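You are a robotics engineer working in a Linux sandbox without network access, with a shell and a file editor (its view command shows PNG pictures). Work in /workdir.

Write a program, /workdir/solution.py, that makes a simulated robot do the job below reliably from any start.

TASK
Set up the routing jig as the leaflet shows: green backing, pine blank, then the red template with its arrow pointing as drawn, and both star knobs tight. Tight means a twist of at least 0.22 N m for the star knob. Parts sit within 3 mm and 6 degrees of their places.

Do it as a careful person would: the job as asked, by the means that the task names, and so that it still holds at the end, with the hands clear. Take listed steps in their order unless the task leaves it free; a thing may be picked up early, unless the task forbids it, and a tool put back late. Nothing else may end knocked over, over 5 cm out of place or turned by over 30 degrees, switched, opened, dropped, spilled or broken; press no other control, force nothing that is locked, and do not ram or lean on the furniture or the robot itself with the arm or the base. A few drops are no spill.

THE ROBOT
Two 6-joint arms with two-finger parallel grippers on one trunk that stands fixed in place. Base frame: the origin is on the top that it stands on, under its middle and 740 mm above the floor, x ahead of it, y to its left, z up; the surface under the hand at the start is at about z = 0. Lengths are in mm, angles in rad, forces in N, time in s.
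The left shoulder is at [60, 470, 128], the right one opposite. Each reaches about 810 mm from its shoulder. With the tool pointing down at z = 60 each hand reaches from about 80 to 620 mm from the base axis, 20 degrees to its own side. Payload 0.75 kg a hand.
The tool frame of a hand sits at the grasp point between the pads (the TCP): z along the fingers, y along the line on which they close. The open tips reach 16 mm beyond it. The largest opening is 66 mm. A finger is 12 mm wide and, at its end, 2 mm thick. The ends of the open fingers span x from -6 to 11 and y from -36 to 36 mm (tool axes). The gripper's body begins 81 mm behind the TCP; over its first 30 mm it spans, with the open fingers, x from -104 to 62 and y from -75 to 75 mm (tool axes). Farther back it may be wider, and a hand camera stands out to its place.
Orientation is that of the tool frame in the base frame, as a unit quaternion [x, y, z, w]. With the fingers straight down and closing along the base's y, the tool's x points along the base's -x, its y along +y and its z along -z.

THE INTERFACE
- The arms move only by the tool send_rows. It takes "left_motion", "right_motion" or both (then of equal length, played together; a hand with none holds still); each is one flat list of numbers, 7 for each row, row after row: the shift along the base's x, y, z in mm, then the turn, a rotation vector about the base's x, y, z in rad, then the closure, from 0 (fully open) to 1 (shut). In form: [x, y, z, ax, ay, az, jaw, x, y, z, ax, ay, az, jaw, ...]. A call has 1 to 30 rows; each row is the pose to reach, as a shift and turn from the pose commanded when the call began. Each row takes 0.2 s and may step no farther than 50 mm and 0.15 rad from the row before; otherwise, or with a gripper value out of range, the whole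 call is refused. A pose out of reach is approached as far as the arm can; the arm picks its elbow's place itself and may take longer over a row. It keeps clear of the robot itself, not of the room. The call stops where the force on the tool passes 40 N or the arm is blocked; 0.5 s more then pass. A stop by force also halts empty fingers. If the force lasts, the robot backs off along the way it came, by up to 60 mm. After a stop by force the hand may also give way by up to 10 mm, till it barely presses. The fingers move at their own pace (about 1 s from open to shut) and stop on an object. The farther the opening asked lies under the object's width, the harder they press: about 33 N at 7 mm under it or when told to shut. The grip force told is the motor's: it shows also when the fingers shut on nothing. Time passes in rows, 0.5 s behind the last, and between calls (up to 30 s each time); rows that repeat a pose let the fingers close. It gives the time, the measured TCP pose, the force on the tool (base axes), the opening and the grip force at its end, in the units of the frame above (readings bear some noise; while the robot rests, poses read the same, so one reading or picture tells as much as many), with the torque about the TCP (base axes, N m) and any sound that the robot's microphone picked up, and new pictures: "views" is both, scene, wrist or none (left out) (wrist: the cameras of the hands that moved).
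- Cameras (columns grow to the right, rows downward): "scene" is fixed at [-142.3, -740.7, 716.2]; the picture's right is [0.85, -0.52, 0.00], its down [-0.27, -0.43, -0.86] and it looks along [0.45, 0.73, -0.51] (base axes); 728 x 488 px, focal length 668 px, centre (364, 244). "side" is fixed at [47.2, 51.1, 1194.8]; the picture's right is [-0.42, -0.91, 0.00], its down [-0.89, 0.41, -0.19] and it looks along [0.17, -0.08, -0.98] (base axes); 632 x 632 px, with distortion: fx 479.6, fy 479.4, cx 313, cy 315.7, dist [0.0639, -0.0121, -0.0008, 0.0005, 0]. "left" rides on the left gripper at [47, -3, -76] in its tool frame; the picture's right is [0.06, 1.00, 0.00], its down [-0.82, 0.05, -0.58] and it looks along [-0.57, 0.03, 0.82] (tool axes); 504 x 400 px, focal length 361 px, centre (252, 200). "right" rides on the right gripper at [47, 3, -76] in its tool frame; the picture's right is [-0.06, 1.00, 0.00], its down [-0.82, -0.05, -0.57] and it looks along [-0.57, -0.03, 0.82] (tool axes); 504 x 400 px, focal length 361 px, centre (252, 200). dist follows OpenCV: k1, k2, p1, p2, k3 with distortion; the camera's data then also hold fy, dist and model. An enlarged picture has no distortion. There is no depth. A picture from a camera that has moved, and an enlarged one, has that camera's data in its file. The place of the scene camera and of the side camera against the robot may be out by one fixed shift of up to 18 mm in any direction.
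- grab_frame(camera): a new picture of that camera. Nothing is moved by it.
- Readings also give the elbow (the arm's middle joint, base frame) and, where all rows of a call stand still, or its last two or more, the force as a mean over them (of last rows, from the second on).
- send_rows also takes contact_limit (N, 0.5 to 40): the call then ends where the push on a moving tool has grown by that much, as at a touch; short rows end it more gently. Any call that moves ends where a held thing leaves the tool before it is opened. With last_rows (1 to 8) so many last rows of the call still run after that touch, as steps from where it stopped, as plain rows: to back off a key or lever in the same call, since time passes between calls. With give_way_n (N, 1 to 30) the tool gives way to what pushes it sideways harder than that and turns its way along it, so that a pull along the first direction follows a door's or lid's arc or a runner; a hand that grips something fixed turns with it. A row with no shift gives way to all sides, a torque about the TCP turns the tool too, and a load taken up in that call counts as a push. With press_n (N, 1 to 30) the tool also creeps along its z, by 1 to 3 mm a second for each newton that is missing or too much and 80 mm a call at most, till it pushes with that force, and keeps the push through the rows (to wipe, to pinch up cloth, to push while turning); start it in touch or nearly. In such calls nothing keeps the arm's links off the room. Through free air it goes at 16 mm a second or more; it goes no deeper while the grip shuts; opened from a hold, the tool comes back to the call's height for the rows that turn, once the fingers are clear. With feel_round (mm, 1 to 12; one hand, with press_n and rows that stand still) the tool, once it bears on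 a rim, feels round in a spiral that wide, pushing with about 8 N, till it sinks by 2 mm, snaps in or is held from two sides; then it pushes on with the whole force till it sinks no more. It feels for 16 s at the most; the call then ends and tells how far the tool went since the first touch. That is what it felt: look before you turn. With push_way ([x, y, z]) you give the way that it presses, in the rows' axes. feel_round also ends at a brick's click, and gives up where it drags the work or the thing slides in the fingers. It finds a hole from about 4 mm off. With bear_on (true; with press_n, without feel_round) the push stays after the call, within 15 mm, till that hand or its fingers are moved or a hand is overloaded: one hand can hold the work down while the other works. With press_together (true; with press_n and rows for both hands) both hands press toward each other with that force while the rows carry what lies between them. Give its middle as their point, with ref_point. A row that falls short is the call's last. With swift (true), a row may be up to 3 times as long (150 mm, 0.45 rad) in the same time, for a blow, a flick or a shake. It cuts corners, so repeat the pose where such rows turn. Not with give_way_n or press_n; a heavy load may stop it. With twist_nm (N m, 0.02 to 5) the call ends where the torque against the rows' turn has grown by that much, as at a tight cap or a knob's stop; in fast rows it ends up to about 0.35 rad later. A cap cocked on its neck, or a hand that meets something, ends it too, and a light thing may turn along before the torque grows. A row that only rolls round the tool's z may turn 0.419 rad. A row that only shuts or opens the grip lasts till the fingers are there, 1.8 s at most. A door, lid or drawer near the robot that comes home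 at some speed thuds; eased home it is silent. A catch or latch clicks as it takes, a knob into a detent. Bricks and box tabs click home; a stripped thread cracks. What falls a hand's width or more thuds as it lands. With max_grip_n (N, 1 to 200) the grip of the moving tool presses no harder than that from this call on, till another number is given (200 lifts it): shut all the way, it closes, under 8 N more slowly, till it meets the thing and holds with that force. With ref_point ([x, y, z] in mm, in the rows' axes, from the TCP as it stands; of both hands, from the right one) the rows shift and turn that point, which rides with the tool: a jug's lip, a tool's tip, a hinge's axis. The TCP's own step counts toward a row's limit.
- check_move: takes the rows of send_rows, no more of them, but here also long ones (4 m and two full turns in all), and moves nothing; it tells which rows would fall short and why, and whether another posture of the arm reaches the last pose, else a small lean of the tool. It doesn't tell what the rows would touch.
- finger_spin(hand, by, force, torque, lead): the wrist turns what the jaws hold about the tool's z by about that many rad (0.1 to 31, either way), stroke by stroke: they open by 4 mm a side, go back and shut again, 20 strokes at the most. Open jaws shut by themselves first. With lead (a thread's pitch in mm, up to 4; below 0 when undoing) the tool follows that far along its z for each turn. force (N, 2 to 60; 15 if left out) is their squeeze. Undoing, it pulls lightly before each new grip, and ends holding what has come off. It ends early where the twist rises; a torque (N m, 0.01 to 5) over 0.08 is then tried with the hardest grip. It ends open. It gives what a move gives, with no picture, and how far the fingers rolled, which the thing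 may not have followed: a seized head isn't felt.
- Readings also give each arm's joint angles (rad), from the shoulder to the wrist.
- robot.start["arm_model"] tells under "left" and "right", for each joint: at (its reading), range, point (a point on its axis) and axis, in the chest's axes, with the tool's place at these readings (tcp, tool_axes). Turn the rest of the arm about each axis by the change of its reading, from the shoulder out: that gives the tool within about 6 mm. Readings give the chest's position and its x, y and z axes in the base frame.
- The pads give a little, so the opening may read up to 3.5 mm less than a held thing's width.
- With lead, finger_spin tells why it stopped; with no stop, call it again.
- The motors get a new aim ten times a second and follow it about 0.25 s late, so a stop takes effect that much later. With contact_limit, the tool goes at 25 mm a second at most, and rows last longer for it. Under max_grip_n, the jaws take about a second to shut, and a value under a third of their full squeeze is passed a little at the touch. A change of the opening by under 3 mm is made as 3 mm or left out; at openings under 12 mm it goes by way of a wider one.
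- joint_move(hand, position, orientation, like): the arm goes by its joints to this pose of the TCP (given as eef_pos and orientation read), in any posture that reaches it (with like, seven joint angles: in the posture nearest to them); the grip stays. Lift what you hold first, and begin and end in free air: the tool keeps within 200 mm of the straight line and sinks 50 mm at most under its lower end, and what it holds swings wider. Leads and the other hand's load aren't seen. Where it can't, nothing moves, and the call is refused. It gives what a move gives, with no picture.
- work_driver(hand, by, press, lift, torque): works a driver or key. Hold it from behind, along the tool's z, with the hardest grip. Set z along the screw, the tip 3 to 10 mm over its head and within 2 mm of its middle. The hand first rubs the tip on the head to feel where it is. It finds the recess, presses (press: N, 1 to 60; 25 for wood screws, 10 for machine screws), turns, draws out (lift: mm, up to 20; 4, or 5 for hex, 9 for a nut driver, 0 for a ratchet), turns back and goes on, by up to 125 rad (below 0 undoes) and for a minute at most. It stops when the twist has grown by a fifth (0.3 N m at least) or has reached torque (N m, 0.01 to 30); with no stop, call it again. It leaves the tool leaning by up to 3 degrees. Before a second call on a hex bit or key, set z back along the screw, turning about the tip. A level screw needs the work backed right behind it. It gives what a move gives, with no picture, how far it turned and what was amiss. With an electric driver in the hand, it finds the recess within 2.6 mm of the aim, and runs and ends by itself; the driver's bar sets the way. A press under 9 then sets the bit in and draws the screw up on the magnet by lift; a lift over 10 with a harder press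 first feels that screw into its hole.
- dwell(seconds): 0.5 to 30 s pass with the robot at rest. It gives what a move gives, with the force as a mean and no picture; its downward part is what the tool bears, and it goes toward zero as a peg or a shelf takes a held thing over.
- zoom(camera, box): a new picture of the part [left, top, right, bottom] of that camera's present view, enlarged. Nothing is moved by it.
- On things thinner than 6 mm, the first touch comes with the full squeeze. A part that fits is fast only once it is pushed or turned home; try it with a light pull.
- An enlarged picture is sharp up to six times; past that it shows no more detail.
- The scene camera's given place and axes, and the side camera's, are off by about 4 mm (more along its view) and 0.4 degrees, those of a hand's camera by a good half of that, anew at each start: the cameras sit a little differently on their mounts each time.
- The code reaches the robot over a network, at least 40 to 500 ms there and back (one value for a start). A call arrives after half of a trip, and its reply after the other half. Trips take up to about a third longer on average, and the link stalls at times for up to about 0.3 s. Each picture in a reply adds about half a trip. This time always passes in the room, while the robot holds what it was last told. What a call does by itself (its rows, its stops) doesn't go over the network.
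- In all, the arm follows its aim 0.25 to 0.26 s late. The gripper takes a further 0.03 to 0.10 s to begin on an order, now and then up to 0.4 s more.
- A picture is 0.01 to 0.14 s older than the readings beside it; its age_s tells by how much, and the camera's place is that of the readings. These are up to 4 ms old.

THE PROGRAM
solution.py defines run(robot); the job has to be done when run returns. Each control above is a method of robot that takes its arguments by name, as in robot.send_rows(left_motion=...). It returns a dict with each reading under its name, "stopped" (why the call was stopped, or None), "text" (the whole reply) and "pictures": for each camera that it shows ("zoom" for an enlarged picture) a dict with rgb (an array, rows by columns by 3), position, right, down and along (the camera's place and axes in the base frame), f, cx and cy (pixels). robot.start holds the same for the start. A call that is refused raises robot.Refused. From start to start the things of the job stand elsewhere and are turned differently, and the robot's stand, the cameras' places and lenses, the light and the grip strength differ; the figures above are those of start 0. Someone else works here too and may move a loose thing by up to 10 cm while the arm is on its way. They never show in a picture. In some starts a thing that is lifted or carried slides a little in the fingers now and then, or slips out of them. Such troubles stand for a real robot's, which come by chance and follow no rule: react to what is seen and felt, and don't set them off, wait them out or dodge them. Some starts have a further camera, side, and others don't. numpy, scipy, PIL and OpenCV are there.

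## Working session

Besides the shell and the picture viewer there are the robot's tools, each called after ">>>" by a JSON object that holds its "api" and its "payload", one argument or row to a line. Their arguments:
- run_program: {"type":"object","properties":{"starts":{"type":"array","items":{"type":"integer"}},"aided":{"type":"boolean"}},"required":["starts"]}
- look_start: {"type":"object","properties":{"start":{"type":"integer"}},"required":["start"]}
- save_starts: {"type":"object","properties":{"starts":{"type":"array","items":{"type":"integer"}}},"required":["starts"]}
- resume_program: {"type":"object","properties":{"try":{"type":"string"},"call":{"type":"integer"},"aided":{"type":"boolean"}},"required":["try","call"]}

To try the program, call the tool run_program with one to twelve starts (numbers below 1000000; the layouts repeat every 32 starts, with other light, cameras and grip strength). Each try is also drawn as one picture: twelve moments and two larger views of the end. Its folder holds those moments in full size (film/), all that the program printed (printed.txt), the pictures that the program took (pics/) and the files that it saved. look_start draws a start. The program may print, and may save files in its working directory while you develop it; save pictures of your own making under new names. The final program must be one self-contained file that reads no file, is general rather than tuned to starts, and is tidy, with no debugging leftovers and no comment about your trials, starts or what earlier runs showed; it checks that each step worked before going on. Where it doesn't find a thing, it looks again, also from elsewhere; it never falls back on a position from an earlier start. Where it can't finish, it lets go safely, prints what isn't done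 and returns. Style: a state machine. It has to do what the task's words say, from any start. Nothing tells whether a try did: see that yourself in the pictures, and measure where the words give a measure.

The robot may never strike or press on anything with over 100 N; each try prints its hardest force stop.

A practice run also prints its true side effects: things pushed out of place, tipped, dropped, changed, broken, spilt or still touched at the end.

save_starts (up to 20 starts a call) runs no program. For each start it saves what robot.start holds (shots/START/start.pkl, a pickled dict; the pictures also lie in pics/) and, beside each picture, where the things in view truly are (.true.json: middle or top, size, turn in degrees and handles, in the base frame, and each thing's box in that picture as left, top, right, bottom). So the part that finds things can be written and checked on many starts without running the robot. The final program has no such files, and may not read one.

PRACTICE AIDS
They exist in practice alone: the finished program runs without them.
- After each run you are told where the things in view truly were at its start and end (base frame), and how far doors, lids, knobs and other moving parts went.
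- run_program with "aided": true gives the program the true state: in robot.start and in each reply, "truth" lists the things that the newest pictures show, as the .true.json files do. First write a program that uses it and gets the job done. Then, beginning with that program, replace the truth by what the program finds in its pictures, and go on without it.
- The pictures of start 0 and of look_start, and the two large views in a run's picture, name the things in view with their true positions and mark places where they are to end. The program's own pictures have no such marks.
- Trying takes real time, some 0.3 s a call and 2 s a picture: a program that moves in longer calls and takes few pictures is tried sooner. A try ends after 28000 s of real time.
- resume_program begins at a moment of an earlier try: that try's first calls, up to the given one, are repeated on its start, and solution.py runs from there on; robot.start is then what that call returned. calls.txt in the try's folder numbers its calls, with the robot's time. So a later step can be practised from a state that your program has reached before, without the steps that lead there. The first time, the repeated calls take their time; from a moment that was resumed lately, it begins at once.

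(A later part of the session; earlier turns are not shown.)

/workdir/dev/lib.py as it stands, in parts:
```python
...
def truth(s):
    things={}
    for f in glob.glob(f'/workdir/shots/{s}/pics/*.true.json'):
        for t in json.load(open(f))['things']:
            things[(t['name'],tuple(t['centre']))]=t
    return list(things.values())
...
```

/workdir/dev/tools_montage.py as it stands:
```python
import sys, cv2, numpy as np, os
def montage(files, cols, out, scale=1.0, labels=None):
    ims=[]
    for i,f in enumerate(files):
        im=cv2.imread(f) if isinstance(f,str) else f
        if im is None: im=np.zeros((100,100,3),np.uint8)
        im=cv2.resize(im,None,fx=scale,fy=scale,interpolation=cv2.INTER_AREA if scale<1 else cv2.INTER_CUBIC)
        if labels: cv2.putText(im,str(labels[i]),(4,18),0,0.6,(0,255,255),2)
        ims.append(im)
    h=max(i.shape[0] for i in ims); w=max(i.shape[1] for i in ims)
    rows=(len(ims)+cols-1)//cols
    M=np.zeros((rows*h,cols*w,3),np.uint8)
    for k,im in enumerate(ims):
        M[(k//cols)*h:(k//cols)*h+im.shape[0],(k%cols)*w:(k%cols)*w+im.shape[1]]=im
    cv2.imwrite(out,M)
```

View /workdir/tmp/a.png

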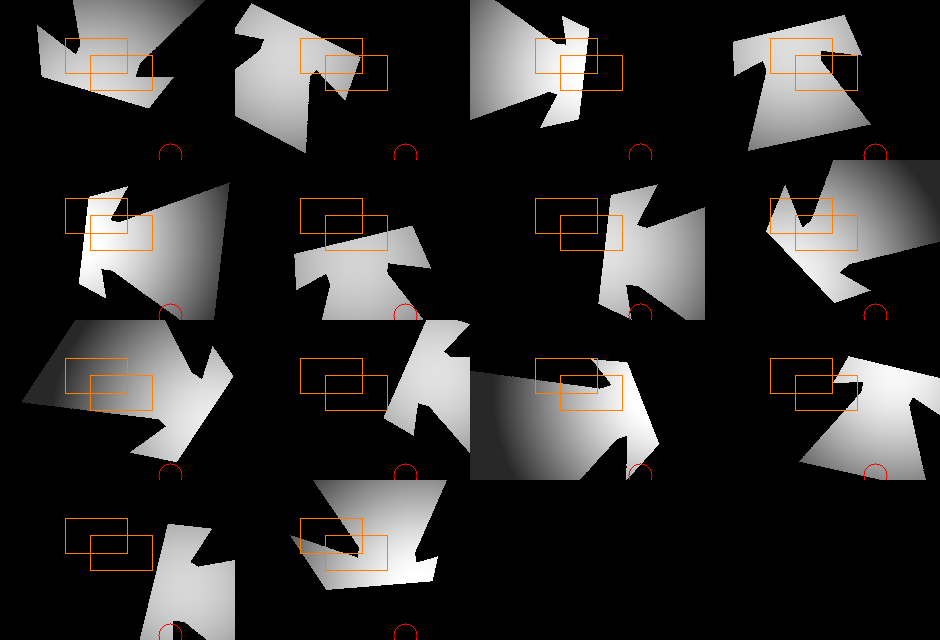

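```bash
cd /workdir; ls -la . src dev runs; cat src/10_geom.py
```

```text
.:
total 48
drwxr-xr-x  9 agent agent  4096 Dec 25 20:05 .
drwxr-xr-x 22 root  root   4096 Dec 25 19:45 ..
drwxr-xr-x  2 agent agent  4096 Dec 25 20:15 dev
drwxr-xr-x  2 agent agent  4096 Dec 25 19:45 pics
drwxr-xr-x 11 agent agent  4096 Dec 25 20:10 runs
drwxr-xr-x 34 agent agent  4096 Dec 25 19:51 shots
-rw-r--r--  1 agent agent 11758 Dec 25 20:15 solution.py
drwxr-xr-x  2 agent agent  4096 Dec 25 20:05 src
drwxr-xr-x  3 agent agent  4096 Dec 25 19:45 start0
drwxr-xr-x  2 agent agent  4096 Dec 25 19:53 tmp

dev:
total 76
drwxr-xr-x 2 agent agent  4096 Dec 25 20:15 .
drwxr-xr-x 9 agent agent  4096 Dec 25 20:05 ..
-rw-r--r-- 1 agent agent  1817 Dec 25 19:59 an1.py
-rw-r--r-- 1 agent agent   904 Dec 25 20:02 an2.py
-rw-r--r-- 1 agent agent  1939 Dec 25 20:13 an3.py
-rw-r--r-- 1 agent agent   674 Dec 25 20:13 an4.py
-rw-r--r-- 1 agent agent   237 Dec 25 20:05 build.py
-rw-r--r-- 1 agent agent 11758 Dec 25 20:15 core.py
-rw-r--r-- 1 agent agent  1648 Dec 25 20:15 cover.py
-rw-r--r-- 1 agent agent  1516 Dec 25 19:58 ef.py
-rw-r--r-- 1 agent agent  1670 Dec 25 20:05 exp2.py
-rw-r--r-- 1 agent agent   911 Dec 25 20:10 exp3.py
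-rw-r--r-- 1 agent agent  3679 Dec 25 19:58 fitbase.py
-rw-r--r-- 1 agent agent  1424 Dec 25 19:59 kin.py
-rw-r--r-- 1 agent agent  1482 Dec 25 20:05 lib.py
-rw-r--r-- 1 agent agent   608 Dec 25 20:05 logger.py
-rw-r--r-- 1 agent agent   734 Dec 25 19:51 tools_montage.py

runs:
total 44
drwxr-xr-x 11 agent agent 4096 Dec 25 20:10 .
drwxr-xr-x  9 agent agent 4096 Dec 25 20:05 ..
drwxr-xr-x  4 agent agent 4096 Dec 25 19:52 003_start6
drwxr-xr-x  4 agent agent 4096 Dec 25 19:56 004_start6
drwxr-xr-x  4 agent agent 4096 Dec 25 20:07 005_start10
drwxr-xr-x  4 agent agent 4096 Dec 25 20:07 005_start14
drwxr-xr-x  4 agent agent 4096 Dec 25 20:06 005_start21
drwxr-xr-x  4 agent agent 4096 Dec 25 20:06 005_start7
drwxr-xr-x  4 agent agent 4096 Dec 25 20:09 006_start10
drwxr-xr-x  4 agent agent 4096 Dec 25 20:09 006_start14
drwxr-xr-x  4 agent agent 4096 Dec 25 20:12 007_start14

src:
total 24
drwxr-xr-x 2 agent agent 4096 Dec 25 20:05 .
drwxr-xr-x 9 agent agent 4096 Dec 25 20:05 ..
-rw-r--r-- 1 agent agent 2185 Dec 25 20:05 10_geom.py
-rw-r--r-- 1 agent agent 9573 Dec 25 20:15 20_arm.py
import math

import cv2
import numpy as np
from scipy import ndimage
from scipy.optimize import least_squares
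from scipy.spatial.transform import Rotation

# ----------------------------------------------------------------------------
# Geometry. A pose is a 4 x 4 matrix; lengths are in mm, angles in rad.
# ----------------------------------------------------------------------------

UP = np.array([0.0, 0.0, 1.0])
TOOL_DOWN = np.diag([-1.0, 1.0, -1.0])
rad = math.radians


def rot_x(a):
    c, s = math.cos(a), math.sin(a)
    return np.array([[1, 0, 0], [0, c, -s], [0, s, c]])


def rot_y(a):
    c, s = math.cos(a), math.sin(a)
    return np.array([[c, 0, s], [0, 1, 0], [-s, 0, c]])


def rot_z(a):
    c, s = math.cos(a), math.sin(a)
    return np.array([[c, -s, 0], [s, c, 0], [0, 0, 1]])


def rot_of(vector):
    return cv2.Rodrigues(np.asarray(vector, float))[0]


def vector_of(rotation):
    return Rotation.from_matrix(rotation).as_rotvec()


def pose(position=(0, 0, 0), rotation=None):
    m = np.eye(4)
    m[:3, 3] = position
    if rotation is not None:
        m[:3, :3] = rotation
    return m


def inverse(m):
    return pose(-m[:3, :3].T @ m[:3, 3], m[:3, :3].T)


def apply(m, points):
    return np.asarray(points, float) @ m[:3, :3].T + m[:3, 3]


def nudge(six):
    """The pose of a shift (first three) and a rotation vector (last three)."""
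    return pose(six[:3], rot_of(six[3:]))


def six_of(m):
    return np.r_[m[:3, 3], vector_of(m[:3, :3])]


def shifted(m, shift):
    return pose(shift) @ m


def raised(m, height):
    return shifted(m, UP * height)


def yaw_of(m):
    return math.atan2(m[1, 0], m[0, 0])


def lean_of(m):
    """The angle between a pose's z axis and the vertical."""
    return math.acos(np.clip(m[2, 2], -1, 1))


def wrap(angle, period=2 * math.pi):
    return (angle + period / 2) % period - period / 2


def unit(v):
    v = np.asarray(v, float)
    return v / np.maximum(np.linalg.norm(v, axis=-1, keepdims=True), 1e-9)


def tool_axes(yaw, pitch=0.0, roll=0.0):
    """Fingers down, turned by yaw; a pitch above 0 swings them to the camera's side."""
    return rot_z(yaw) @ rot_y(pitch) @ rot_x(roll) @ TOOL_DOWN
```

```bash
cd /workdir; cat src/20_arm.py; cat dev/build.py dev/logger.py dev/lib.py
```

```text
# ----------------------------------------------------------------------------
# The arm: kinematics, and moves that allow for its sag and friction.
# ----------------------------------------------------------------------------

JOINTS = [0, 1, 3, 4, 5, 6]
FULL_OPENING = 66.0


class Chain:
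    """Closed-form kinematics of one arm, with the sizes that the robot tells."""

    def __init__(self, model, chest):
        points = np.array(model["point"]) + chest
        self.shoulder = points[1]
        self.sign = math.copysign(1, model["axis"][0][2])
        self.upper = np.linalg.norm(points[3] - points[1])
        self.fore = np.linalg.norm(points[5] - points[3])
        self.hand = np.linalg.norm(np.array(model["tcp"]) + chest - points[5])
        upper = rot_z(-self.sign * model["at"][0]) @ (points[3] - points[1])
        self.crank = math.atan2(upper[0], upper[2]) - model["at"][1]
        self.limits = np.array(model["range"])[JOINTS]

    def links(self, q):
        """The elbow, the wrist and the tool's pose."""
        s = self.sign
        turn = rot_z(s * q[0])
        elbow = self.shoulder + turn @ rot_y(q[1] + self.crank)[:, 2] * self.upper
        fore = turn @ rot_y(q[1] + q[2])
        wrist = elbow + fore[:, 2] * self.fore
        axes = fore @ rot_z(s * q[3]) @ rot_y(q[4]) @ rot_z(s * q[5])
        return elbow, wrist, pose(wrist + axes[:, 2] * self.hand, axes)

    def forward(self, q):
        return self.links(q)[2]

    def solve(self, tool):
        """The joint angles of a tool pose, or None where the arm is too short."""
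        s = self.sign
        w = tool[:3, 3] - tool[:3, 2] * self.hand - self.shoulder
        heading, out = math.atan2(w[1], w[0]), math.hypot(w[0], w[1])
        cosine = (w @ w - self.upper ** 2 - self.fore ** 2) / (2 * self.upper * self.fore)
        if abs(cosine) > 1:
            return None
        bend = math.acos(cosine)
        upper = math.atan2(out, w[2]) - math.atan2(
            self.fore * math.sin(bend), self.upper + self.fore * cosine)
        r = (rot_z(heading) @ rot_y(upper + bend)).T @ tool[:3, :3]
        return np.array([s * heading, upper - self.crank, bend + self.crank,
                         s * math.atan2(r[1, 2], r[0, 2]), math.acos(np.clip(r[2, 2], -1, 1)),
                         s * math.atan2(r[2, 1], -r[2, 0])])

    def sag(self, q):
        """How far the arm's own weight draws each joint from its command."""
        elbow, wrist, tool = self.links(q)
        out = rot_z(self.sign * q[0])[:, 0]
        hand = tool[:3, 3] - 125 * tool[:3, 2] - 15 * tool[:3, 0]
        beyond_elbow = ((wrist - elbow) / 2 + hand - elbow) @ out
        beyond_shoulder = beyond_elbow + 2.8 * (elbow - self.shoulder) @ out
        return np.array([0, 2.2e-5 * beyond_shoulder, 2.2e-5 * beyond_elbow, 0, 0, 0])


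class Arm:
    """One arm. Its methods take and give true poses, not those that the motors read."""

    def __init__(self, robot, side):
        self.robot, self.side = robot, side
        self.chain = Chain(robot.start["arm_model"][side], np.array(robot.start["chest position"]))
        self.offset = np.zeros(6)       # true joint angles less the readings
        self.play = np.array([4.0, 10.0, 8.0, 2.5, 2.0, 6.0]) / 1000
        self.wind = np.zeros(6)         # how far each command leads its joint
        self.opening = FULL_OPENING
        self.read(robot.start)
        self.told_mount = inverse(self.tool) @ told_pose(robot.start["pictures"][side])
        self.mount = self.told_mount    # the camera's pose in the tool's frame

    def read(self, reply):
        """Take in a reply. The joint angles are coarse and the told axes noisy: blend them."""
        q = np.array(reply[self.side + "_joint angles"])[JOINTS]
        told = pose(reply[self.side + "_eef_pos"],
                    Rotation.from_quat(reply[self.side + "_orientation"]).as_matrix())
        back = inverse(self.chain.forward(q))
        slope = np.array([six_of(back @ self.chain.forward(q + step)) for step in np.eye(6) * 1e-4]).T / 1e-4
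        weight = 1 / np.array([0.12, 0.12, 0.12, 0.002, 0.002, 0.002])
        self.q = q + np.linalg.lstsq(np.vstack([slope * weight[:, None], np.eye(6) / 0.0007]),
                                     np.r_[six_of(back @ told) * weight, np.zeros(6)], rcond=None)[0]
        self.reply = reply
        self.width = reply[self.side + "_grip_width"]
        self.force = np.array(reply[self.side + "_force"])

    @property
    def tool(self):
        return self.chain.forward(self.q + self.offset)

    def joints_for(self, tool, margin=0.06):
        """The readings at which the tool truly has this pose; None if out of range."""
        q = self.chain.solve(tool)
        if q is None:
            return None
        q = q - self.offset
        low, high = self.chain.limits.T
        stretched = q[2] - self.chain.crank < 0.25
        return None if stretched or (q < low + margin).any() or (q > high - margin).any() else q

    def follow(self, path, opening=None, rest=1, relax=True, **options):
        """Run through a list of joint readings, each joint's command leading it by its friction.

        With relax, a last row takes that lead back, so that the joints do not creep on.
        """
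        opening = self.opening if opening is None else opening
        jaw = float(np.clip(1 - opening / FULL_OPENING, 0, 1))
        previous, wind, commands = self.q, self.wind, []
        first = last = self.chain.forward(previous + wind - self.chain.sag(previous))
        for q in path:
            wind = np.clip(wind + self.play * (q - previous) / 0.0005, -self.play, self.play)
            commands.append(q + wind - self.chain.sag(q))
            previous = q
        commands += commands[-1:] * rest + [commands[-1] - wind] * relax
        rows = []
        for command in commands:
            aim = self.chain.forward(command)
            shift, turn = aim[:3, 3] - last[:3, 3], vector_of(last[:3, :3].T @ aim[:3, :3])
            parts = math.ceil(max(np.linalg.norm(shift) / 48, np.linalg.norm(turn) / 0.145, 1))
            for t in np.arange(1, parts + 1) / parts:
                rows += [*(last[:3, 3] + shift * t - first[:3, 3]),
                         *vector_of(last[:3, :3] @ rot_of(turn * t) @ first[:3, :3].T), jaw]
            last = aim
        reply = self.robot.send_rows(**{self.side + "_motion": [float(v) for v in rows],
                                        "views": "none", **options})
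        self.opening = opening
        self.read(reply)
        self.wind = np.clip(wind + previous - self.q, -self.play, self.play) - wind * relax
        return reply

    def learn_play(self):
        """Rock all joints to and fro to learn how far friction lets each one trail."""
        middle, swing = self.q, np.array([1, -1, -1, 1, 1, 1]) * 0.02
        misses = []
        for way in (1, -1, 1, -1):
            goal = middle + way * swing
            self.follow([self.q + (goal - self.q) * t for t in (1 / 3, 2 / 3, 1)], relax=False)
            misses.append((goal - self.q) * np.sign(way * swing))
        before = self.play
        self.play = np.clip(before + np.mean(misses[1:], axis=0) / 2, 0.0005, 0.03)
        self.wind = -np.sign(swing) * self.play

    def travel(self, tool, speed=40.0, **options):
        """Swing round the shoulder to a pose, through free air."""
        goal = self.joints_for(tool, 0.0)
        start, end = self.chain.forward(self.q), self.chain.forward(goal)
        ends = []
        for q, m in ((self.q, start), (goal, end)):
            back = rot_z(-self.chain.sign * q[0])
            ends.append((back @ (m[:3, 3] - self.chain.shoulder),
                         back @ m[:3, :3] @ rot_z(-self.chain.sign * q[5])))
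        lean = vector_of(ends[0][1].T @ ends[1][1])
        change = goal - self.q
        swing = abs(change[0]) * max(ends[0][0][0], ends[1][0][0])
        length = math.hypot(swing, np.linalg.norm(ends[1][0] - ends[0][0]))
        turn = math.hypot(change[0] - change[5], np.linalg.norm(lean))
        count = math.ceil(max(length / speed, turn / 0.125, 1))
        path = []
        for t in np.arange(1, count + 1) / count:
            q = self.q + t * change
            heading = rot_z(self.chain.sign * q[0])
            between = self.chain.solve(pose(
                self.chain.shoulder + heading @ (ends[0][0] * (1 - t) + ends[1][0] * t),
                heading @ ends[0][1] @ rot_of(lean * t) @ rot_z(self.chain.sign * q[5])))
            if between is not None:
                between[5] = q[5] + wrap(between[5] - q[5])
            path.append(q if between is None else between)
        while len(path) > 18:
            self.follow(path[:16], options.get("opening"), rest=0, relax=False)
            path = path[16:]
        return self.follow(path, **options)

    def line(self, tool, speed=15.0, **options):
        """Move straight to a pose, by at most speed mm a row."""
        start = self.tool
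        shift, turn = tool[:3, 3] - start[:3, 3], vector_of(start[:3, :3].T @ tool[:3, :3])
        count = min(24, math.ceil(max(np.linalg.norm(shift) / speed, np.linalg.norm(turn) / 0.1, 1)))
        path = [self.chain.solve(pose(start[:3, 3] + shift * t, start[:3, :3] @ rot_of(turn * t)))
                for t in np.arange(1, count + 1) / count]
        return self.follow([q - self.offset for q in path if q is not None] or [self.q], **options)


def told_pose(picture):
    u, _, vt = np.linalg.svd(np.array([picture[k] for k in ("right", "down", "along")]).T)
    return pose(picture["position"], u @ vt)

import sys,glob
parts=sorted(glob.glob('/workdir/src/[0-9]*.py'))
s=''.join(open(p).read() for p in parts)
open('/workdir/dev/core.py','w').write(s)
for e in sys.argv[1:]: s+='\n'+open(e).read()
open('/workdir/solution.py','w').write(s)
import pickle as _pk, time as _tm
class Rec:
    def __init__(s,robot): s._r=robot; s.log=[]; s.start=robot.start; s.Refused=robot.Refused; s.tag=None
    def __getattr__(s,n):
        f=getattr(s._r,n)
        def g(**k):
            r=f(**k); s.log.append(dict(name=n,args=k,r=r,tag=s.tag)); return r
        return g
    def save(s):
        def slim(r):
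            r=dict(r); r['pictures']={c:{**p,'rgb':cv2.imencode('.png',p['rgb'])[1]} for c,p in (r.get('pictures') or {}).items()}; return r
        _pk.dump(dict(start=slim(s.start),log=[{**l,'r':slim(l['r'])} for l in s.log]),open('log.pkl','wb'))
import pickle, json, numpy as np, cv2, glob, os
from tools_montage import montage
def load(s): return pickle.load(open(f'/workdir/shots/{s}/start.pkl','rb'))
def truth(s):
    things={}
    for f in glob.glob(f'/workdir/shots/{s}/pics/*.true.json'):
        for t in json.load(open(f))['things']:
            things[(t['name'],tuple(t['centre']))]=t
    return list(things.values())
def proj(p,X):
    R=np.array([p['right'],p['down'],p['along']]); c=(np.asarray(X,float)-p['position'])@R.T
    x=c[...,0]/c[...,2]; y=c[...,1]/c[...,2]
    if 'dist' in p:
        k1,k2,p1,p2,k3=p['dist']; r2=x*x+y*y; d=1+k1*r2+k2*r2*r2+k3*r2**3
        x,y=x*d+2*p1*x*y+p2*(r2+2*x*x), y*d+p1*(r2+2*y*y)+2*p2*x*y
    return np.stack([p['cx']+p['f']*x,p['cy']+p.get('fy',p['f'])*y],-1)
def ortho(p,x0,x1,y0,y1,z,res):
    xs=np.arange(x1,x0,-res); ys=np.arange(y1,y0,-res)
    X=np.stack(np.broadcast_arrays(xs[:,None],ys[None,:],np.float64(z)),-1)
    uv=proj(p,X).astype(np.float32)
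    return cv2.remap(p['rgb'],uv[...,0],uv[...,1],cv2.INTER_CUBIC)
def loadpic(png):
    p=json.load(open(png[:-4]+'.json'))
    for k in('position','right','down','along','dist'):
        if k in p: p[k]=np.array(p[k],float)
    p['rgb']=cv2.imread(png)[...,::-1].copy(); return p
def loadlog(d):
    L=pickle.load(open(glob.glob(f'/workdir/runs/{d}*/log.pkl')[0],'rb'))
    for r in [L['start']]+[l['r'] for l in L['log']]:
        for p in r['pictures'].values(): p['rgb']=cv2.imdecode(p['rgb'],1)
    return L
```

```bash
cd /workdir; cat dev/ef.py dev/fitbase.py dev/exp2.py dev/cover.py
```

```text
import numpy as np, cv2
from scipy.spatial.transform import Rotation as Ro
from scipy.optimize import least_squares
def T_of(R,p):
    T=np.eye(4); T[:3,:3]=R; T[:3,3]=p; return T
def inv(T): return T_of(T[:3,:3].T,-T[:3,:3].T@T[:3,3])
def tf(T,P): return P@T[:3,:3].T+T[:3,3]
def exp6(v): return T_of(Ro.from_rotvec(v[3:]).as_matrix(),v[:3])
def log6(T): return np.r_[T[:3,3],Ro.from_matrix(T[:3,:3]).as_rotvec()]
def camT(p):
    R=np.array([p['right'],p['down'],p['along']]).T
    u,_,vt=np.linalg.svd(R); return T_of(u@vt,p['position'])
def pr(p,C): return np.stack([p['cx']+p['f']*C[...,0]/C[...,2],p['cy']+p['f']*C[...,1]/C[...,2]],-1)-0.5
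def circle(c,r,n):
    a=np.arange(n)*2*np.pi/n
    N=np.c_[np.cos(a),np.sin(a),0*a]
    return np.array(c)+r*N, N
def seg(a,b,n,out):
    s=(np.arange(n)+.5)/n
    return np.array(a)+s[:,None]*(np.array(b)-np.array(a)), np.tile(out,(n,1)).astype(float)
def sample(img,uv):
    return cv2.remap(img,uv[...,0].astype(np.float32),uv[...,1].astype(np.float32),cv2.INTER_LINEAR,borderMode=cv2.BORDER_REPLICATE)
def search(img,uv,n,rng):
    """strongest rise of img along n"""
    s=np.arange(-rng-1,rng+1.01,0.5)
    t=np.c_[-n[:,1],n[:,0]]
    prof=sum(sample(img,uv[:,None]+s[None,:,None]*n[:,None]+k*t[:,None]) for k in(-1,0,1))/3
    g=prof[:,2:]-prof[:,:-2]; s=s[1:-1]
    i=np.argmax(g[:,1:-1],1)+1; k=np.arange(len(i))
    a,b,c=g[k,i-1],g[k,i],g[k,i+1]
    den=a-2*b+c; off=np.where(den<-1e-9,0.5*(a-c)/np.minimum(den,-1e-9),0).clip(-1,1)
    return s[i]+0.5*off,b
from lib import *; from ef import *
import sys
G=dict(L=125,W=70,fx=38,fy=60,fr=4.3,px=-35.5,py=45,pr=6.4,sx=55,sy=110,sr=3.9,dz=-0.8)
def model(G):
    P=[];N=[];K=[]
    def add(pn,k): P.append(pn[0]);N.append(pn[1]);K.extend([k]*len(pn[0]))
    for s in(-1,1):
        add(circle([G['fx'],s*G['fy'],G['dz']],G['fr'],20),0); add(circle([G['px'],s*G['py'],G['dz']],G['pr'],24),0)
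        for u in(-1,1): add(circle([u*G['sx'],s*G['sy'],0],G['sr'],12),1)
        add(seg([s*G['W'],-G['L'],0],[s*G['W'],G['L'],0],30,[s,0,0]),2); add(seg([-G['W'],s*G['L'],0],[G['W'],s*G['L'],0],20,[0,s,0]),2)
    return np.vstack(P),np.vstack(N),np.array(K)
def feats(p):
    f=cv2.GaussianBlur(p['rgb'].astype(np.float32),(0,0),0.7)
    lum=f.mean(2); return [lum,f[...,0]-f[...,2],-(f[...,0]-f[...,2])]
def measure(p,T,G,rng,F,fm):
    P,N,K=model(G); C=tf(T,P); uv=pr(p,C)
    t=pr(p,tf(T,P+0.01*np.cross([0,0,1],N)))-uv; n=np.c_[t[:,1],-t[:,0]]; n/=np.linalg.norm(n,axis=1)[:,None]
    n*=np.sign((n*(pr(p,tf(T,P+0.01*N))-uv)).sum(1))[:,None]
    d=np.zeros(len(P)); g=d.copy()
    for k in range(3): d[K==k],g[K==k]=search(F[k],uv[K==k],n[K==k],rng)
    h,w=fm.shape
    ok=(g>4)&(uv[:,0]>2)&(uv[:,0]<w-3)&(uv[:,1]>2)&(uv[:,1]<h-3)&(sample(fm,uv[:,None])[:,0]<0.5)
    return uv+d[:,None]*n,n,ok
def coarse(p,T0):
    # dark blobs vs holes by translation search
    P,N,K=model(G); f=cv2.GaussianBlur(p['rgb'].astype(np.float32),(0,0),1.5); lum=f.mean(2); wood=f[...,0]-f[...,2]
    H=np.array([[38,60,0],[38,-60,0],[-35.5,45,0],[-35.5,-45,0.]]); best=None
    ring=np.vstack([circle(h,11,8)[0] for h in H])
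    for a in np.radians(np.arange(-6,6.1,1.5)):
        T=T0@exp6(np.r_[0,0,0,0,0,a]); u=pr(p,tf(T,H)); v=pr(p,tf(T,ring))
        S=np.stack(np.meshgrid(np.arange(-50,51,1.),np.arange(-50,51,1.)),-1).reshape(-1,1,2)
        sc=(sample(wood,v[None]+S).reshape(-1,4,8).min(2)-sample(lum,u[None]+S)).clip(0,None).sum(1)
        i=sc.argmax()
        if best is None or sc[i]>best[0]: best=(sc[i],T,S[i,0])
    _,T,s=best
    return exp6(np.r_[0,0,0,-s[1]/p['f']*0.9,s[0]/p['f']*0.95,0])@T
def fit(p,T,G,F,fm):
    for rng in(8,6,4,3,2,2):
        m,n,ok=measure(p,T,G,rng,F,fm); P=model(G)[0][ok]
        r=least_squares(lambda v:((pr(p,tf(T@exp6(v),P))-m[ok])*n[ok]).sum(1),np.zeros(6),loss='cauchy',f_scale=rng/8,x_scale=[1,1,1,.01,.01,.01])
        T=T@exp6(r.x)
    return T,m,n,ok,np.median(abs(r.fun))
if __name__=='__main__':
    log=pickle.load(open('../runs/004_start6/log.pkl','rb'))
    pics=[l['pics']['left'] for l in log if 'left' in l['pics']]
    mx=np.max([p['rgb'].max(2) for p in pics],0); fm=cv2.dilate((mx<75).astype(np.uint8),np.ones((7,7))).astype(np.float32)
    TB=T_of(np.eye(3),[328,245,18]); Ts=[];M=[];ims=[]
    for p in pics:
        F=feats(p); T,m,n,ok,e=fit(p,coarse(p,inv(camT(p))@TB),G,F,fm); Ts.append(T); M.append((m,n,ok)); 
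        im=p['rgb'][...,::-1].copy()
        for u in pr(p,tf(T,model(G)[0]))[ok]: im[int(u[1]+.5),int(u[0]+.5)]=(0,255,0)
        ims.append(im)
        E=TB@inv(T); D=E@inv(camT(p)); print(ok.sum(),round(e,2),np.round(E[:3,3]-p['position'],1),np.round(np.degrees(log6(D)[3:]),2))
    montage(ims,4,'../tmp/a.png',0.8)
    keys=[k for k in G if k not in('L',)]
    def res(x):
        g=dict(G); g.update(zip(keys,x)); P=model(g)[0]; out=[]
        for i,(p,T,(m,n,ok)) in enumerate(zip(pics,Ts,M)):
            out.append(((pr(p,tf(T@exp6(x[len(keys)+6*i:][:6]),P[ok]))-m[ok])*n[ok]).sum(1))
        return np.concatenate(out)
    r=least_squares(res,np.r_[[G[k] for k in keys],np.zeros(6*len(pics))],loss='cauchy',f_scale=.25,x_scale='jac',max_nfev=30)
    print(dict(zip(keys,np.round(r.x,2))),np.median(abs(r.fun)))
def run(robot):
    R=Rec(robot); L=Arm(R,'left'); Rt=Arm(R,'right')
    def view(a,P,yaw,pitch,D,roll=0):
        Rm=tool_axes(rad(yaw),rad(pitch),rad(roll)); M=a.mount
        ray=Rm@M[:3,:3]@unit([0,-40/361,1]); T=pose(np.array(P)-ray*D-Rm@M[:3,3],Rm)
        if a.joints_for(T) is None: print('unreachable',a.side,P,yaw,pitch,D,np.round(T[:3,3])); return
        R.tag='view'; r=a.travel(T,views='wrist'); a.mounts.append(inverse(a.told_tool)@told_pose(r['pictures'][a.side]))
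        print(a.side,np.round(T[:3,3]),np.round(a.tool[:3,3]-T[:3,3],1),r['stopped'],r['time'])
    def wiggle(a):
        q0=a.q.copy(); R.tag='wiggle'
        for s in (1,-1,1):
            g=q0+s*0.03*np.array([1,-1,-1,1,1,1]); a.follow([a.q+(g-a.q)*t for t in (.25,.5,.75,1)]); print('wig',np.round((a.q-g)*1000,1))
    T=Rt.tool; Rt.line(raised(T,340-T[2,3]),speed=40); Rt.travel(pose([300,-420,340],tool_axes(0)))
    T=L.tool; L.line(raised(T,330-T[2,3]),speed=40)
    view(L,(350,240,0),0,25,440)
    view(L,(350,500,0),0,25,420)
    view(L,(330,380,0),40,15,440)
    view(L,(330,240,0),90,10,330)
    view(L,(330,240,0),0,0,330)
    wiggle(L)
    view(L,(190,300,0),-90,20,420)
    view(L,(170,100,0),-90,20,420)
    view(L,(330,240,0),-90,0,330)
    view(L,(280,240,0),-170,0,400)
    view(L,(400,60,0),-50,15,440)
    L.travel(pose([260,420,330],tool_axes(0)))
    view(Rt,(350,-100,0),30,20,440)
    view(Rt,(380,150,0),80,0,480)
    view(Rt,(330,150,0),110,-10,420)
    view(Rt,(330,180,0),60,0,380)
    wiggle(Rt)
    view(Rt,(170,-50,0),120,15,420)
    view(Rt,(470,-70,0),30,15,420)
    view(Rt,(350,100,0),170,0,450,35)
    view(Rt,(350,100,0),-10,20,450,35)
    R.save()
from lib import *; from core import *
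class Fake: pass
r=Fake(); r.start=load(6)
arms={h:Arm(r,h) for h in('left','right')}
fm=np.zeros((400,504),np.uint8)
cv2.fillPoly(fm,[np.array([[0,150],[122,115],[130,160],[30,400],[0,400]]),np.array([[360,130],[504,185],[504,400],[440,400],[348,165]])],1)
SURVEY={'left':[((260,300,300),-20,0),((380,470,300),150,25),((330,260,230),80,5),((400,330,290),-170,20),((300,330,220),-100,0),((190,190,310),-170,20),((260,110,290),-100,5),((190,310,260),-50,-5)],
'right':[((230,-130,270),60,0),((400,-130,280),-110,25),((300,-30,220),115,-10),((380,-70,240),170,10),((190,-70,300),-100,25),((230,-20,230),10,0,20)]}
if __name__=='__main__':
  xs=np.arange(620,-20,-4.); ys=np.arange(680,-260,-4.); X=np.stack(np.broadcast_arrays(xs[:,None],ys[None,:],10.),-1)
  ims=[]
  for h,V in SURVEY.items():
    a=arms[h]
    for p,yaw,pitch,*roll in V:
        T=pose(p,tool_axes(rad(yaw),rad(pitch),rad(roll[0]) if roll else 0)); q=a.chain.solve(T)
        C=apply(inverse(T@a.mount),X); u=252+360.7*C[...,0]/C[...,2]; v=200+360.7*C[...,1]/C[...,2]
        ok=(u>0)&(u<503)&(v>0)&(v<399)&(C[...,2]>0); ok&=fm[v.clip(0,399).astype(int),u.clip(0,503).astype(int)]==0
        im=np.zeros(ok.shape+(3,),np.uint8); im[ok]=np.clip(255-(np.linalg.norm(C[ok],axis=1)[:,None]-300)*.5,40,255)
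        for bx,by in((328,195),(398,295)): cv2.rectangle(im,(int((680-by-125)/4),int((620-bx-70)/4)),(int((680-by+125)/4),int((620-bx+70)/4)),(0,128,255),1)
        cv2.circle(im,(170,155),12,(0,0,255)); ims.append(im); print(h,p,yaw,pitch,None if q is None else q.round(2),a.joints_for(T,0.1) is not None)
  montage(ims,4,'../tmp/a.png')
```

View /workdir/start0/pics/000_scene.png

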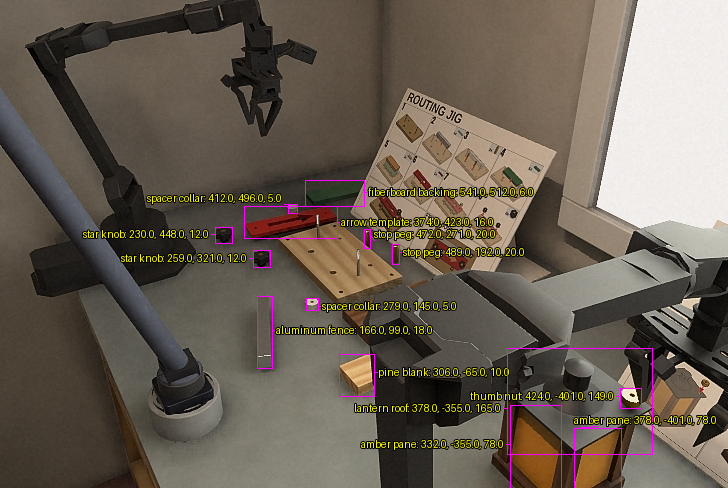

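View /workdir/start0/pics/000_side.png

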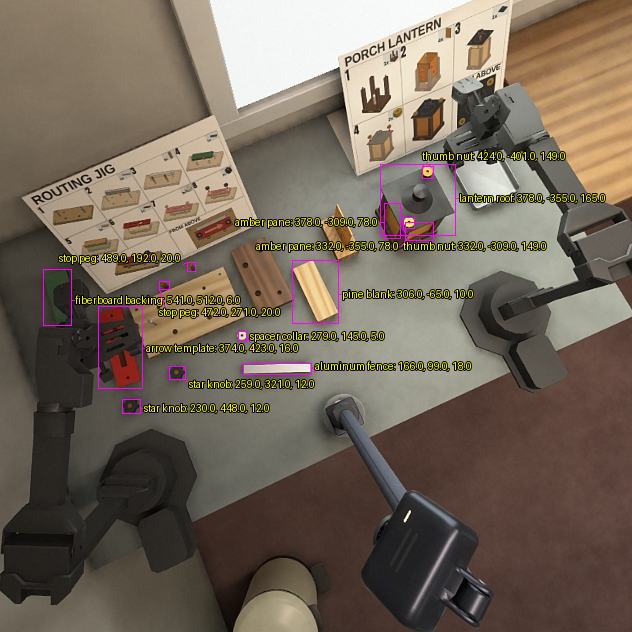

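```bash
cd /workdir/dev; cat tools_montage.py; python3 -c "
from lib import *
for s in (0,3,14):
    print('--',s)
    for t in truth(s): print({k:v for k,v in t.items() if k not in('box','box_px','bbox')})
"; ls ../runs/005_start14 ../runs/005_start14/pics
```

```text
import sys, cv2, numpy as np, os
def montage(files, cols, out, scale=1.0, labels=None):
    ims=[]
    for i,f in enumerate(files):
        im=cv2.imread(f) if isinstance(f,str) else f
        if im is None: im=np.zeros((100,100,3),np.uint8)
        im=cv2.resize(im,None,fx=scale,fy=scale,interpolation=cv2.INTER_AREA if scale<1 else cv2.INTER_CUBIC)
        if labels: cv2.putText(im,str(labels[i]),(4,18),0,0.6,(0,255,255),2)
        ims.append(im)
    h=max(i.shape[0] for i in ims); w=max(i.shape[1] for i in ims)
    rows=(len(ims)+cols-1)//cols
    M=np.zeros((rows*h,cols*w,3),np.uint8)
    for k,im in enumerate(ims):
        M[(k//cols)*h:(k//cols)*h+im.shape[0],(k%cols)*w:(k%cols)*w+im.shape[1]]=im
    cv2.imwrite(out,M)
-- 0
{'name': 'aluminum fence', 'centre': [166.0, 99.0, 18.0], 'size': [160.0, 20.0, 35.0], 'yaw': -113.0, 'tilt': 0, 'foot_top_z': [0.0, 35.0]}
{'name': 'fiberboard backing', 'centre': [541.0, 512.0, 6.0], 'size': [150.0, 56.0, 12.0], 'yaw': -5.0, 'tilt': 0, 'foot_top_z': [0.0, 12.0]}
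{'name': 'pine blank', 'centre': [306.0, -65.0, 10.0], 'size': [150.0, 56.0, 19.0], 'yaw': -179.0, 'tilt': 0, 'foot_top_z': [0.0, 19.0]}
{'name': 'arrow template', 'centre': [374.0, 423.0, 16.0], 'size': [192.0, 54.0, 8.0], 'yaw': -6.0, 'tilt': 0, 'foot_top_z': [12.0, 20.0]}
{'name': 'stop peg', 'centre': [472.0, 271.0, 20.0], 'size': [12.0, 12.0, 40.0], 'yaw': 157.0, 'tilt': 0, 'foot_top_z': [0.0, 40.0]}
{'name': 'spacer collar', 'centre': [279.0, 145.0, 5.0], 'size': [22.0, 22.0, 10.0], 'yaw': -176.0, 'tilt': 0, 'foot_top_z': [0.0, 10.0]}
{'name': 'stop peg', 'centre': [489.0, 192.0, 20.0], 'size': [12.0, 12.0, 40.0], 'yaw': 24.0, 'tilt': 0, 'foot_top_z': [0.0, 40.0]}
{'name': 'spacer collar', 'centre': [412.0, 496.0, 5.0], 'size': [22.0, 22.0, 10.0], 'yaw': 138.0, 'tilt': 0, 'foot_top_z': [0.0, 10.0]}
{'name': 'star knob', 'centre': [230.0, 448.0, 12.0], 'size': [36.0, 32.0, 24.0], 'yaw': 61.0, 'tilt': 0, 'foot_top_z': [0.0, 24.0]}
{'name': 'star knob', 'centre': [259.0, 321.0, 12.0], 'size': [36.0, 32.0, 24.0], 'yaw': -114.0, 'tilt': 0, 'foot_top_z': [0.0, 24.0]}
{'name': 'thumb nut', 'centre': [424.0, -401.0, 149.0], 'size': [24.0, 24.0, 14.0], 'yaw': -90.0, 'tilt': 0, 'foot_top_z': [142.0, 156.0]}
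{'name': 'lantern roof', 'centre': [378.0, -355.0, 165.0], 'size': [128.0, 128.0, 54.0], 'yaw': -90.0, 'tilt': 0, 'foot_top_z': [138.0, 192.0]}
{'name': 'amber pane', 'centre': [378.0, -401.0, 78.0], 'size': [83.0, 3.0, 119.0], 'yaw': 0.0, 'tilt': 0, 'foot_top_z': [18.0, 137.0]}
{'name': 'thumb nut', 'centre': [332.0, -309.0, 149.0], 'size': [24.0, 24.0, 14.0], 'yaw': -90.0, 'tilt': 0, 'foot_top_z': [142.0, 156.0]}
{'name': 'amber pane', 'centre': [332.0, -355.0, 78.0], 'size': [83.0, 3.0, 119.0], 'yaw': -90.0, 'tilt': 0, 'foot_top_z': [18.0, 137.0]}
{'name': 'amber pane', 'centre': [378.0, -309.0, 78.0], 'size': [83.0, 3.0, 119.0], 'yaw': -180.0, 'tilt': 0, 'foot_top_z': [18.0, 137.0]}
-- 3
{'name': 'aluminum fence', 'centre': [281.0, 83.0, 27.0], 'size': [160.0, 20.0, 35.0], 'yaw': 10.0, 'tilt': 0, 'foot_top_z': [9.0, 44.0]}
{'name': 'fiberboard backing', 'centre': [348.0, 605.0, 6.0], 'size': [150.0, 56.0, 12.0], 'yaw': 120.0, 'tilt': 0, 'foot_top_z': [0.0, 12.0]}
{'name': 'pine blank', 'centre': [157.0, -11.0, 10.0], 'size': [150.0, 56.0, 19.0], 'yaw': -174.0, 'tilt': 0, 'foot_top_z': [0.0, 19.0]}
{'name': 'arrow template', 'centre': [263.0, 466.0, 16.0], 'size': [192.0, 54.0, 8.0], 'yaw': 2.0, 'tilt': 0, 'foot_top_z': [12.0, 20.0]}
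{'name': 'stop peg', 'centre': [421.0, 478.0, 20.0], 'size': [12.0, 12.0, 40.0], 'yaw': 146.0, 'tilt': 0, 'foot_top_z': [0.0, 40.0]}
{'name': 'spacer collar', 'centre': [239.0, 545.0, 5.0], 'size': [22.0, 22.0, 10.0], 'yaw': -130.0, 'tilt': 0, 'foot_top_z': [0.0, 10.0]}
{'name': 'stop peg', 'centre': [370.0, 393.0, 20.0], 'size': [12.0, 12.0, 40.0], 'yaw': -162.0, 'tilt': 0, 'foot_top_z': [0.0, 40.0]}
{'name': 'spacer collar', 'centre': [22.0, 293.0, 5.0], 'size': [22.0, 22.0, 10.0], 'yaw': 85.0, 'tilt': 0, 'foot_top_z': [0.0, 10.0]}
{'name': 'star knob', 'centre': [134.0, 289.0, 12.0], 'size': [36.0, 32.0, 24.0], 'yaw': -67.0, 'tilt': 0, 'foot_top_z': [0.0, 24.0]}
{'name': 'star knob', 'centre': [390.0, 296.0, 12.0], 'size': [36.0, 32.0, 24.0], 'yaw': 0.0, 'tilt': 0, 'foot_top_z': [0.0, 24.0]}
{'name': 'thumb nut', 'centre': [324.0, -351.0, 149.0], 'size': [24.0, 24.0, 14.0], 'yaw': -90.0, 'tilt': 0, 'foot_top_z': [142.0, 156.0]}
{'name': 'lantern leaflet', 'centre': [542.0, -455.0, 133.0], 'size': [420.0, 193.0, 265.0], 'yaw': -90.0, 'tilt': 0, 'foot_top_z': [0.0, 265.0]}
{'name': 'lantern roof', 'centre': [278.0, -305.0, 165.0], 'size': [128.0, 128.0, 54.0], 'yaw': -90.0, 'tilt': 0, 'foot_top_z': [138.0, 192.0]}
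{'name': 'scrap tray', 'centre': [308.0, -540.0, 13.0], 'size': [130.0, 160.0, 25.0], 'yaw': -90.0, 'tilt': 0, 'foot_top_z': [0.0, 25.0]}
{'name': 'lantern frame', 'centre': [278.0, -305.0, 76.0], 'size': [120.0, 120.0, 151.0], 'yaw': -90.0, 'tilt': 0, 'foot_top_z': [0.0, 151.0]}
{'name': 'amber pane', 'centre': [232.0, -305.0, 78.0], 'size': [83.0, 3.0, 119.0], 'yaw': -90.0, 'tilt': 0, 'foot_top_z': [18.0, 137.0]}
-- 14
{'name': 'aluminum fence', 'centre': [192.0, -29.0, 10.0], 'size': [160.0, 20.0, 35.0], 'yaw': 89.0, 'tilt': 90, 'foot_top_z': [0.0, 20.0]}
{'name': 'fiberboard backing', 'centre': [442.0, 242.0, 6.0], 'size': [150.0, 56.0, 12.0], 'yaw': -86.0, 'tilt': 0, 'foot_top_z': [0.0, 12.0]}
{'name': 'pine blank', 'centre': [356.0, -138.0, 10.0], 'size': [150.0, 56.0, 19.0], 'yaw': 5.0, 'tilt': 0, 'foot_top_z': [0.0, 19.0]}
{'name': 'arrow template', 'centre': [370.0, 410.0, 16.0], 'size': [192.0, 54.0, 8.0], 'yaw': -1.0, 'tilt': 0, 'foot_top_z': [12.0, 20.0]}
{'name': 'stop peg', 'centre': [462.0, 24.0, 20.0], 'size': [12.0, 12.0, 40.0], 'yaw': -109.0, 'tilt': 0, 'foot_top_z': [0.0, 40.0]}
{'name': 'spacer collar', 'centre': [446.0, 25.0, 5.0], 'size': [22.0, 22.0, 10.0], 'yaw': -175.0, 'tilt': 0, 'foot_top_z': [0.0, 10.0]}
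{'name': 'stop peg', 'centre': [248.0, -103.0, 6.0], 'size': [12.0, 12.0, 40.0], 'yaw': 16.0, 'tilt': 90, 'foot_top_z': [-2.0, 13.0]}
{'name': 'spacer collar', 'centre': [229.0, 384.0, 5.0], 'size': [22.0, 22.0, 10.0], 'yaw': -167.0, 'tilt': 0, 'foot_top_z': [0.0, 10.0]}
{'name': 'star knob', 'centre': [211.0, 190.0, 12.0], 'size': [36.0, 32.0, 24.0], 'yaw': 177.0, 'tilt': 0, 'foot_top_z': [0.0, 24.0]}
{'name': 'star knob', 'centre': [178.0, 272.0, 12.0], 'size': [36.0, 32.0, 24.0], 'yaw': 109.0, 'tilt': 0, 'foot_top_z': [0.0, 24.0]}
{'name': 'cracked pane', 'centre': [358.0, -233.0, 67.0], 'size': [83.0, 3.0, 119.0], 'yaw': 0.0, 'tilt': 3, 'foot_top_z': [8.0, 127.0]}
{'name': 'peg holder', 'centre': [307.0, -22.0, 10.0], 'size': [94.0, 180.0, 20.0], 'yaw': -91.0, 'tilt': 0, 'foot_top_z': [0.0, 20.0]}
{'name': 'pane stand', 'centre': [358.0, -230.0, 15.0], 'size': [110.0, 60.0, 30.0], 'yaw': 0.0, 'tilt': 0, 'foot_top_z': [0.0, 30.0]}
{'name': 'routing jig leaflet', 'centre': [593.0, 176.0, 133.0], 'size': [420.0, 193.0, 265.0], 'yaw': -89.0, 'tilt': 0, 'foot_top_z': [0.0, 265.0]}
{'name': 'amber pane', 'centre': [328.0, -359.0, 78.0], 'size': [83.0, 3.0, 119.0], 'yaw': -180.0, 'tilt': 0, 'foot_top_z': [18.0, 137.0]}
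{'name': 'lantern roof', 'centre': [328.0, -405.0, 165.0], 'size': [128.0, 128.0, 54.0], 'yaw': -90.0, 'tilt': 0, 'foot_top_z': [138.0, 192.0]}
../runs/005_start14:
calls.txt
film
film.png
log.pkl
pics
printed.txt
solution.py

../runs/005_start14/pics:
000_left.json
000_left.png
000_right.json
000_right.png
000_scene.json
000_scene.png
000_side.json
000_side.png
005_left.json
005_left.png
006_left.json
006_left.png
007_left.json
007_left.png
013_left.json
013_left.png
014_left.json
014_left.png
023_right.json
023_right.png
026_right.json
026_right.png
```

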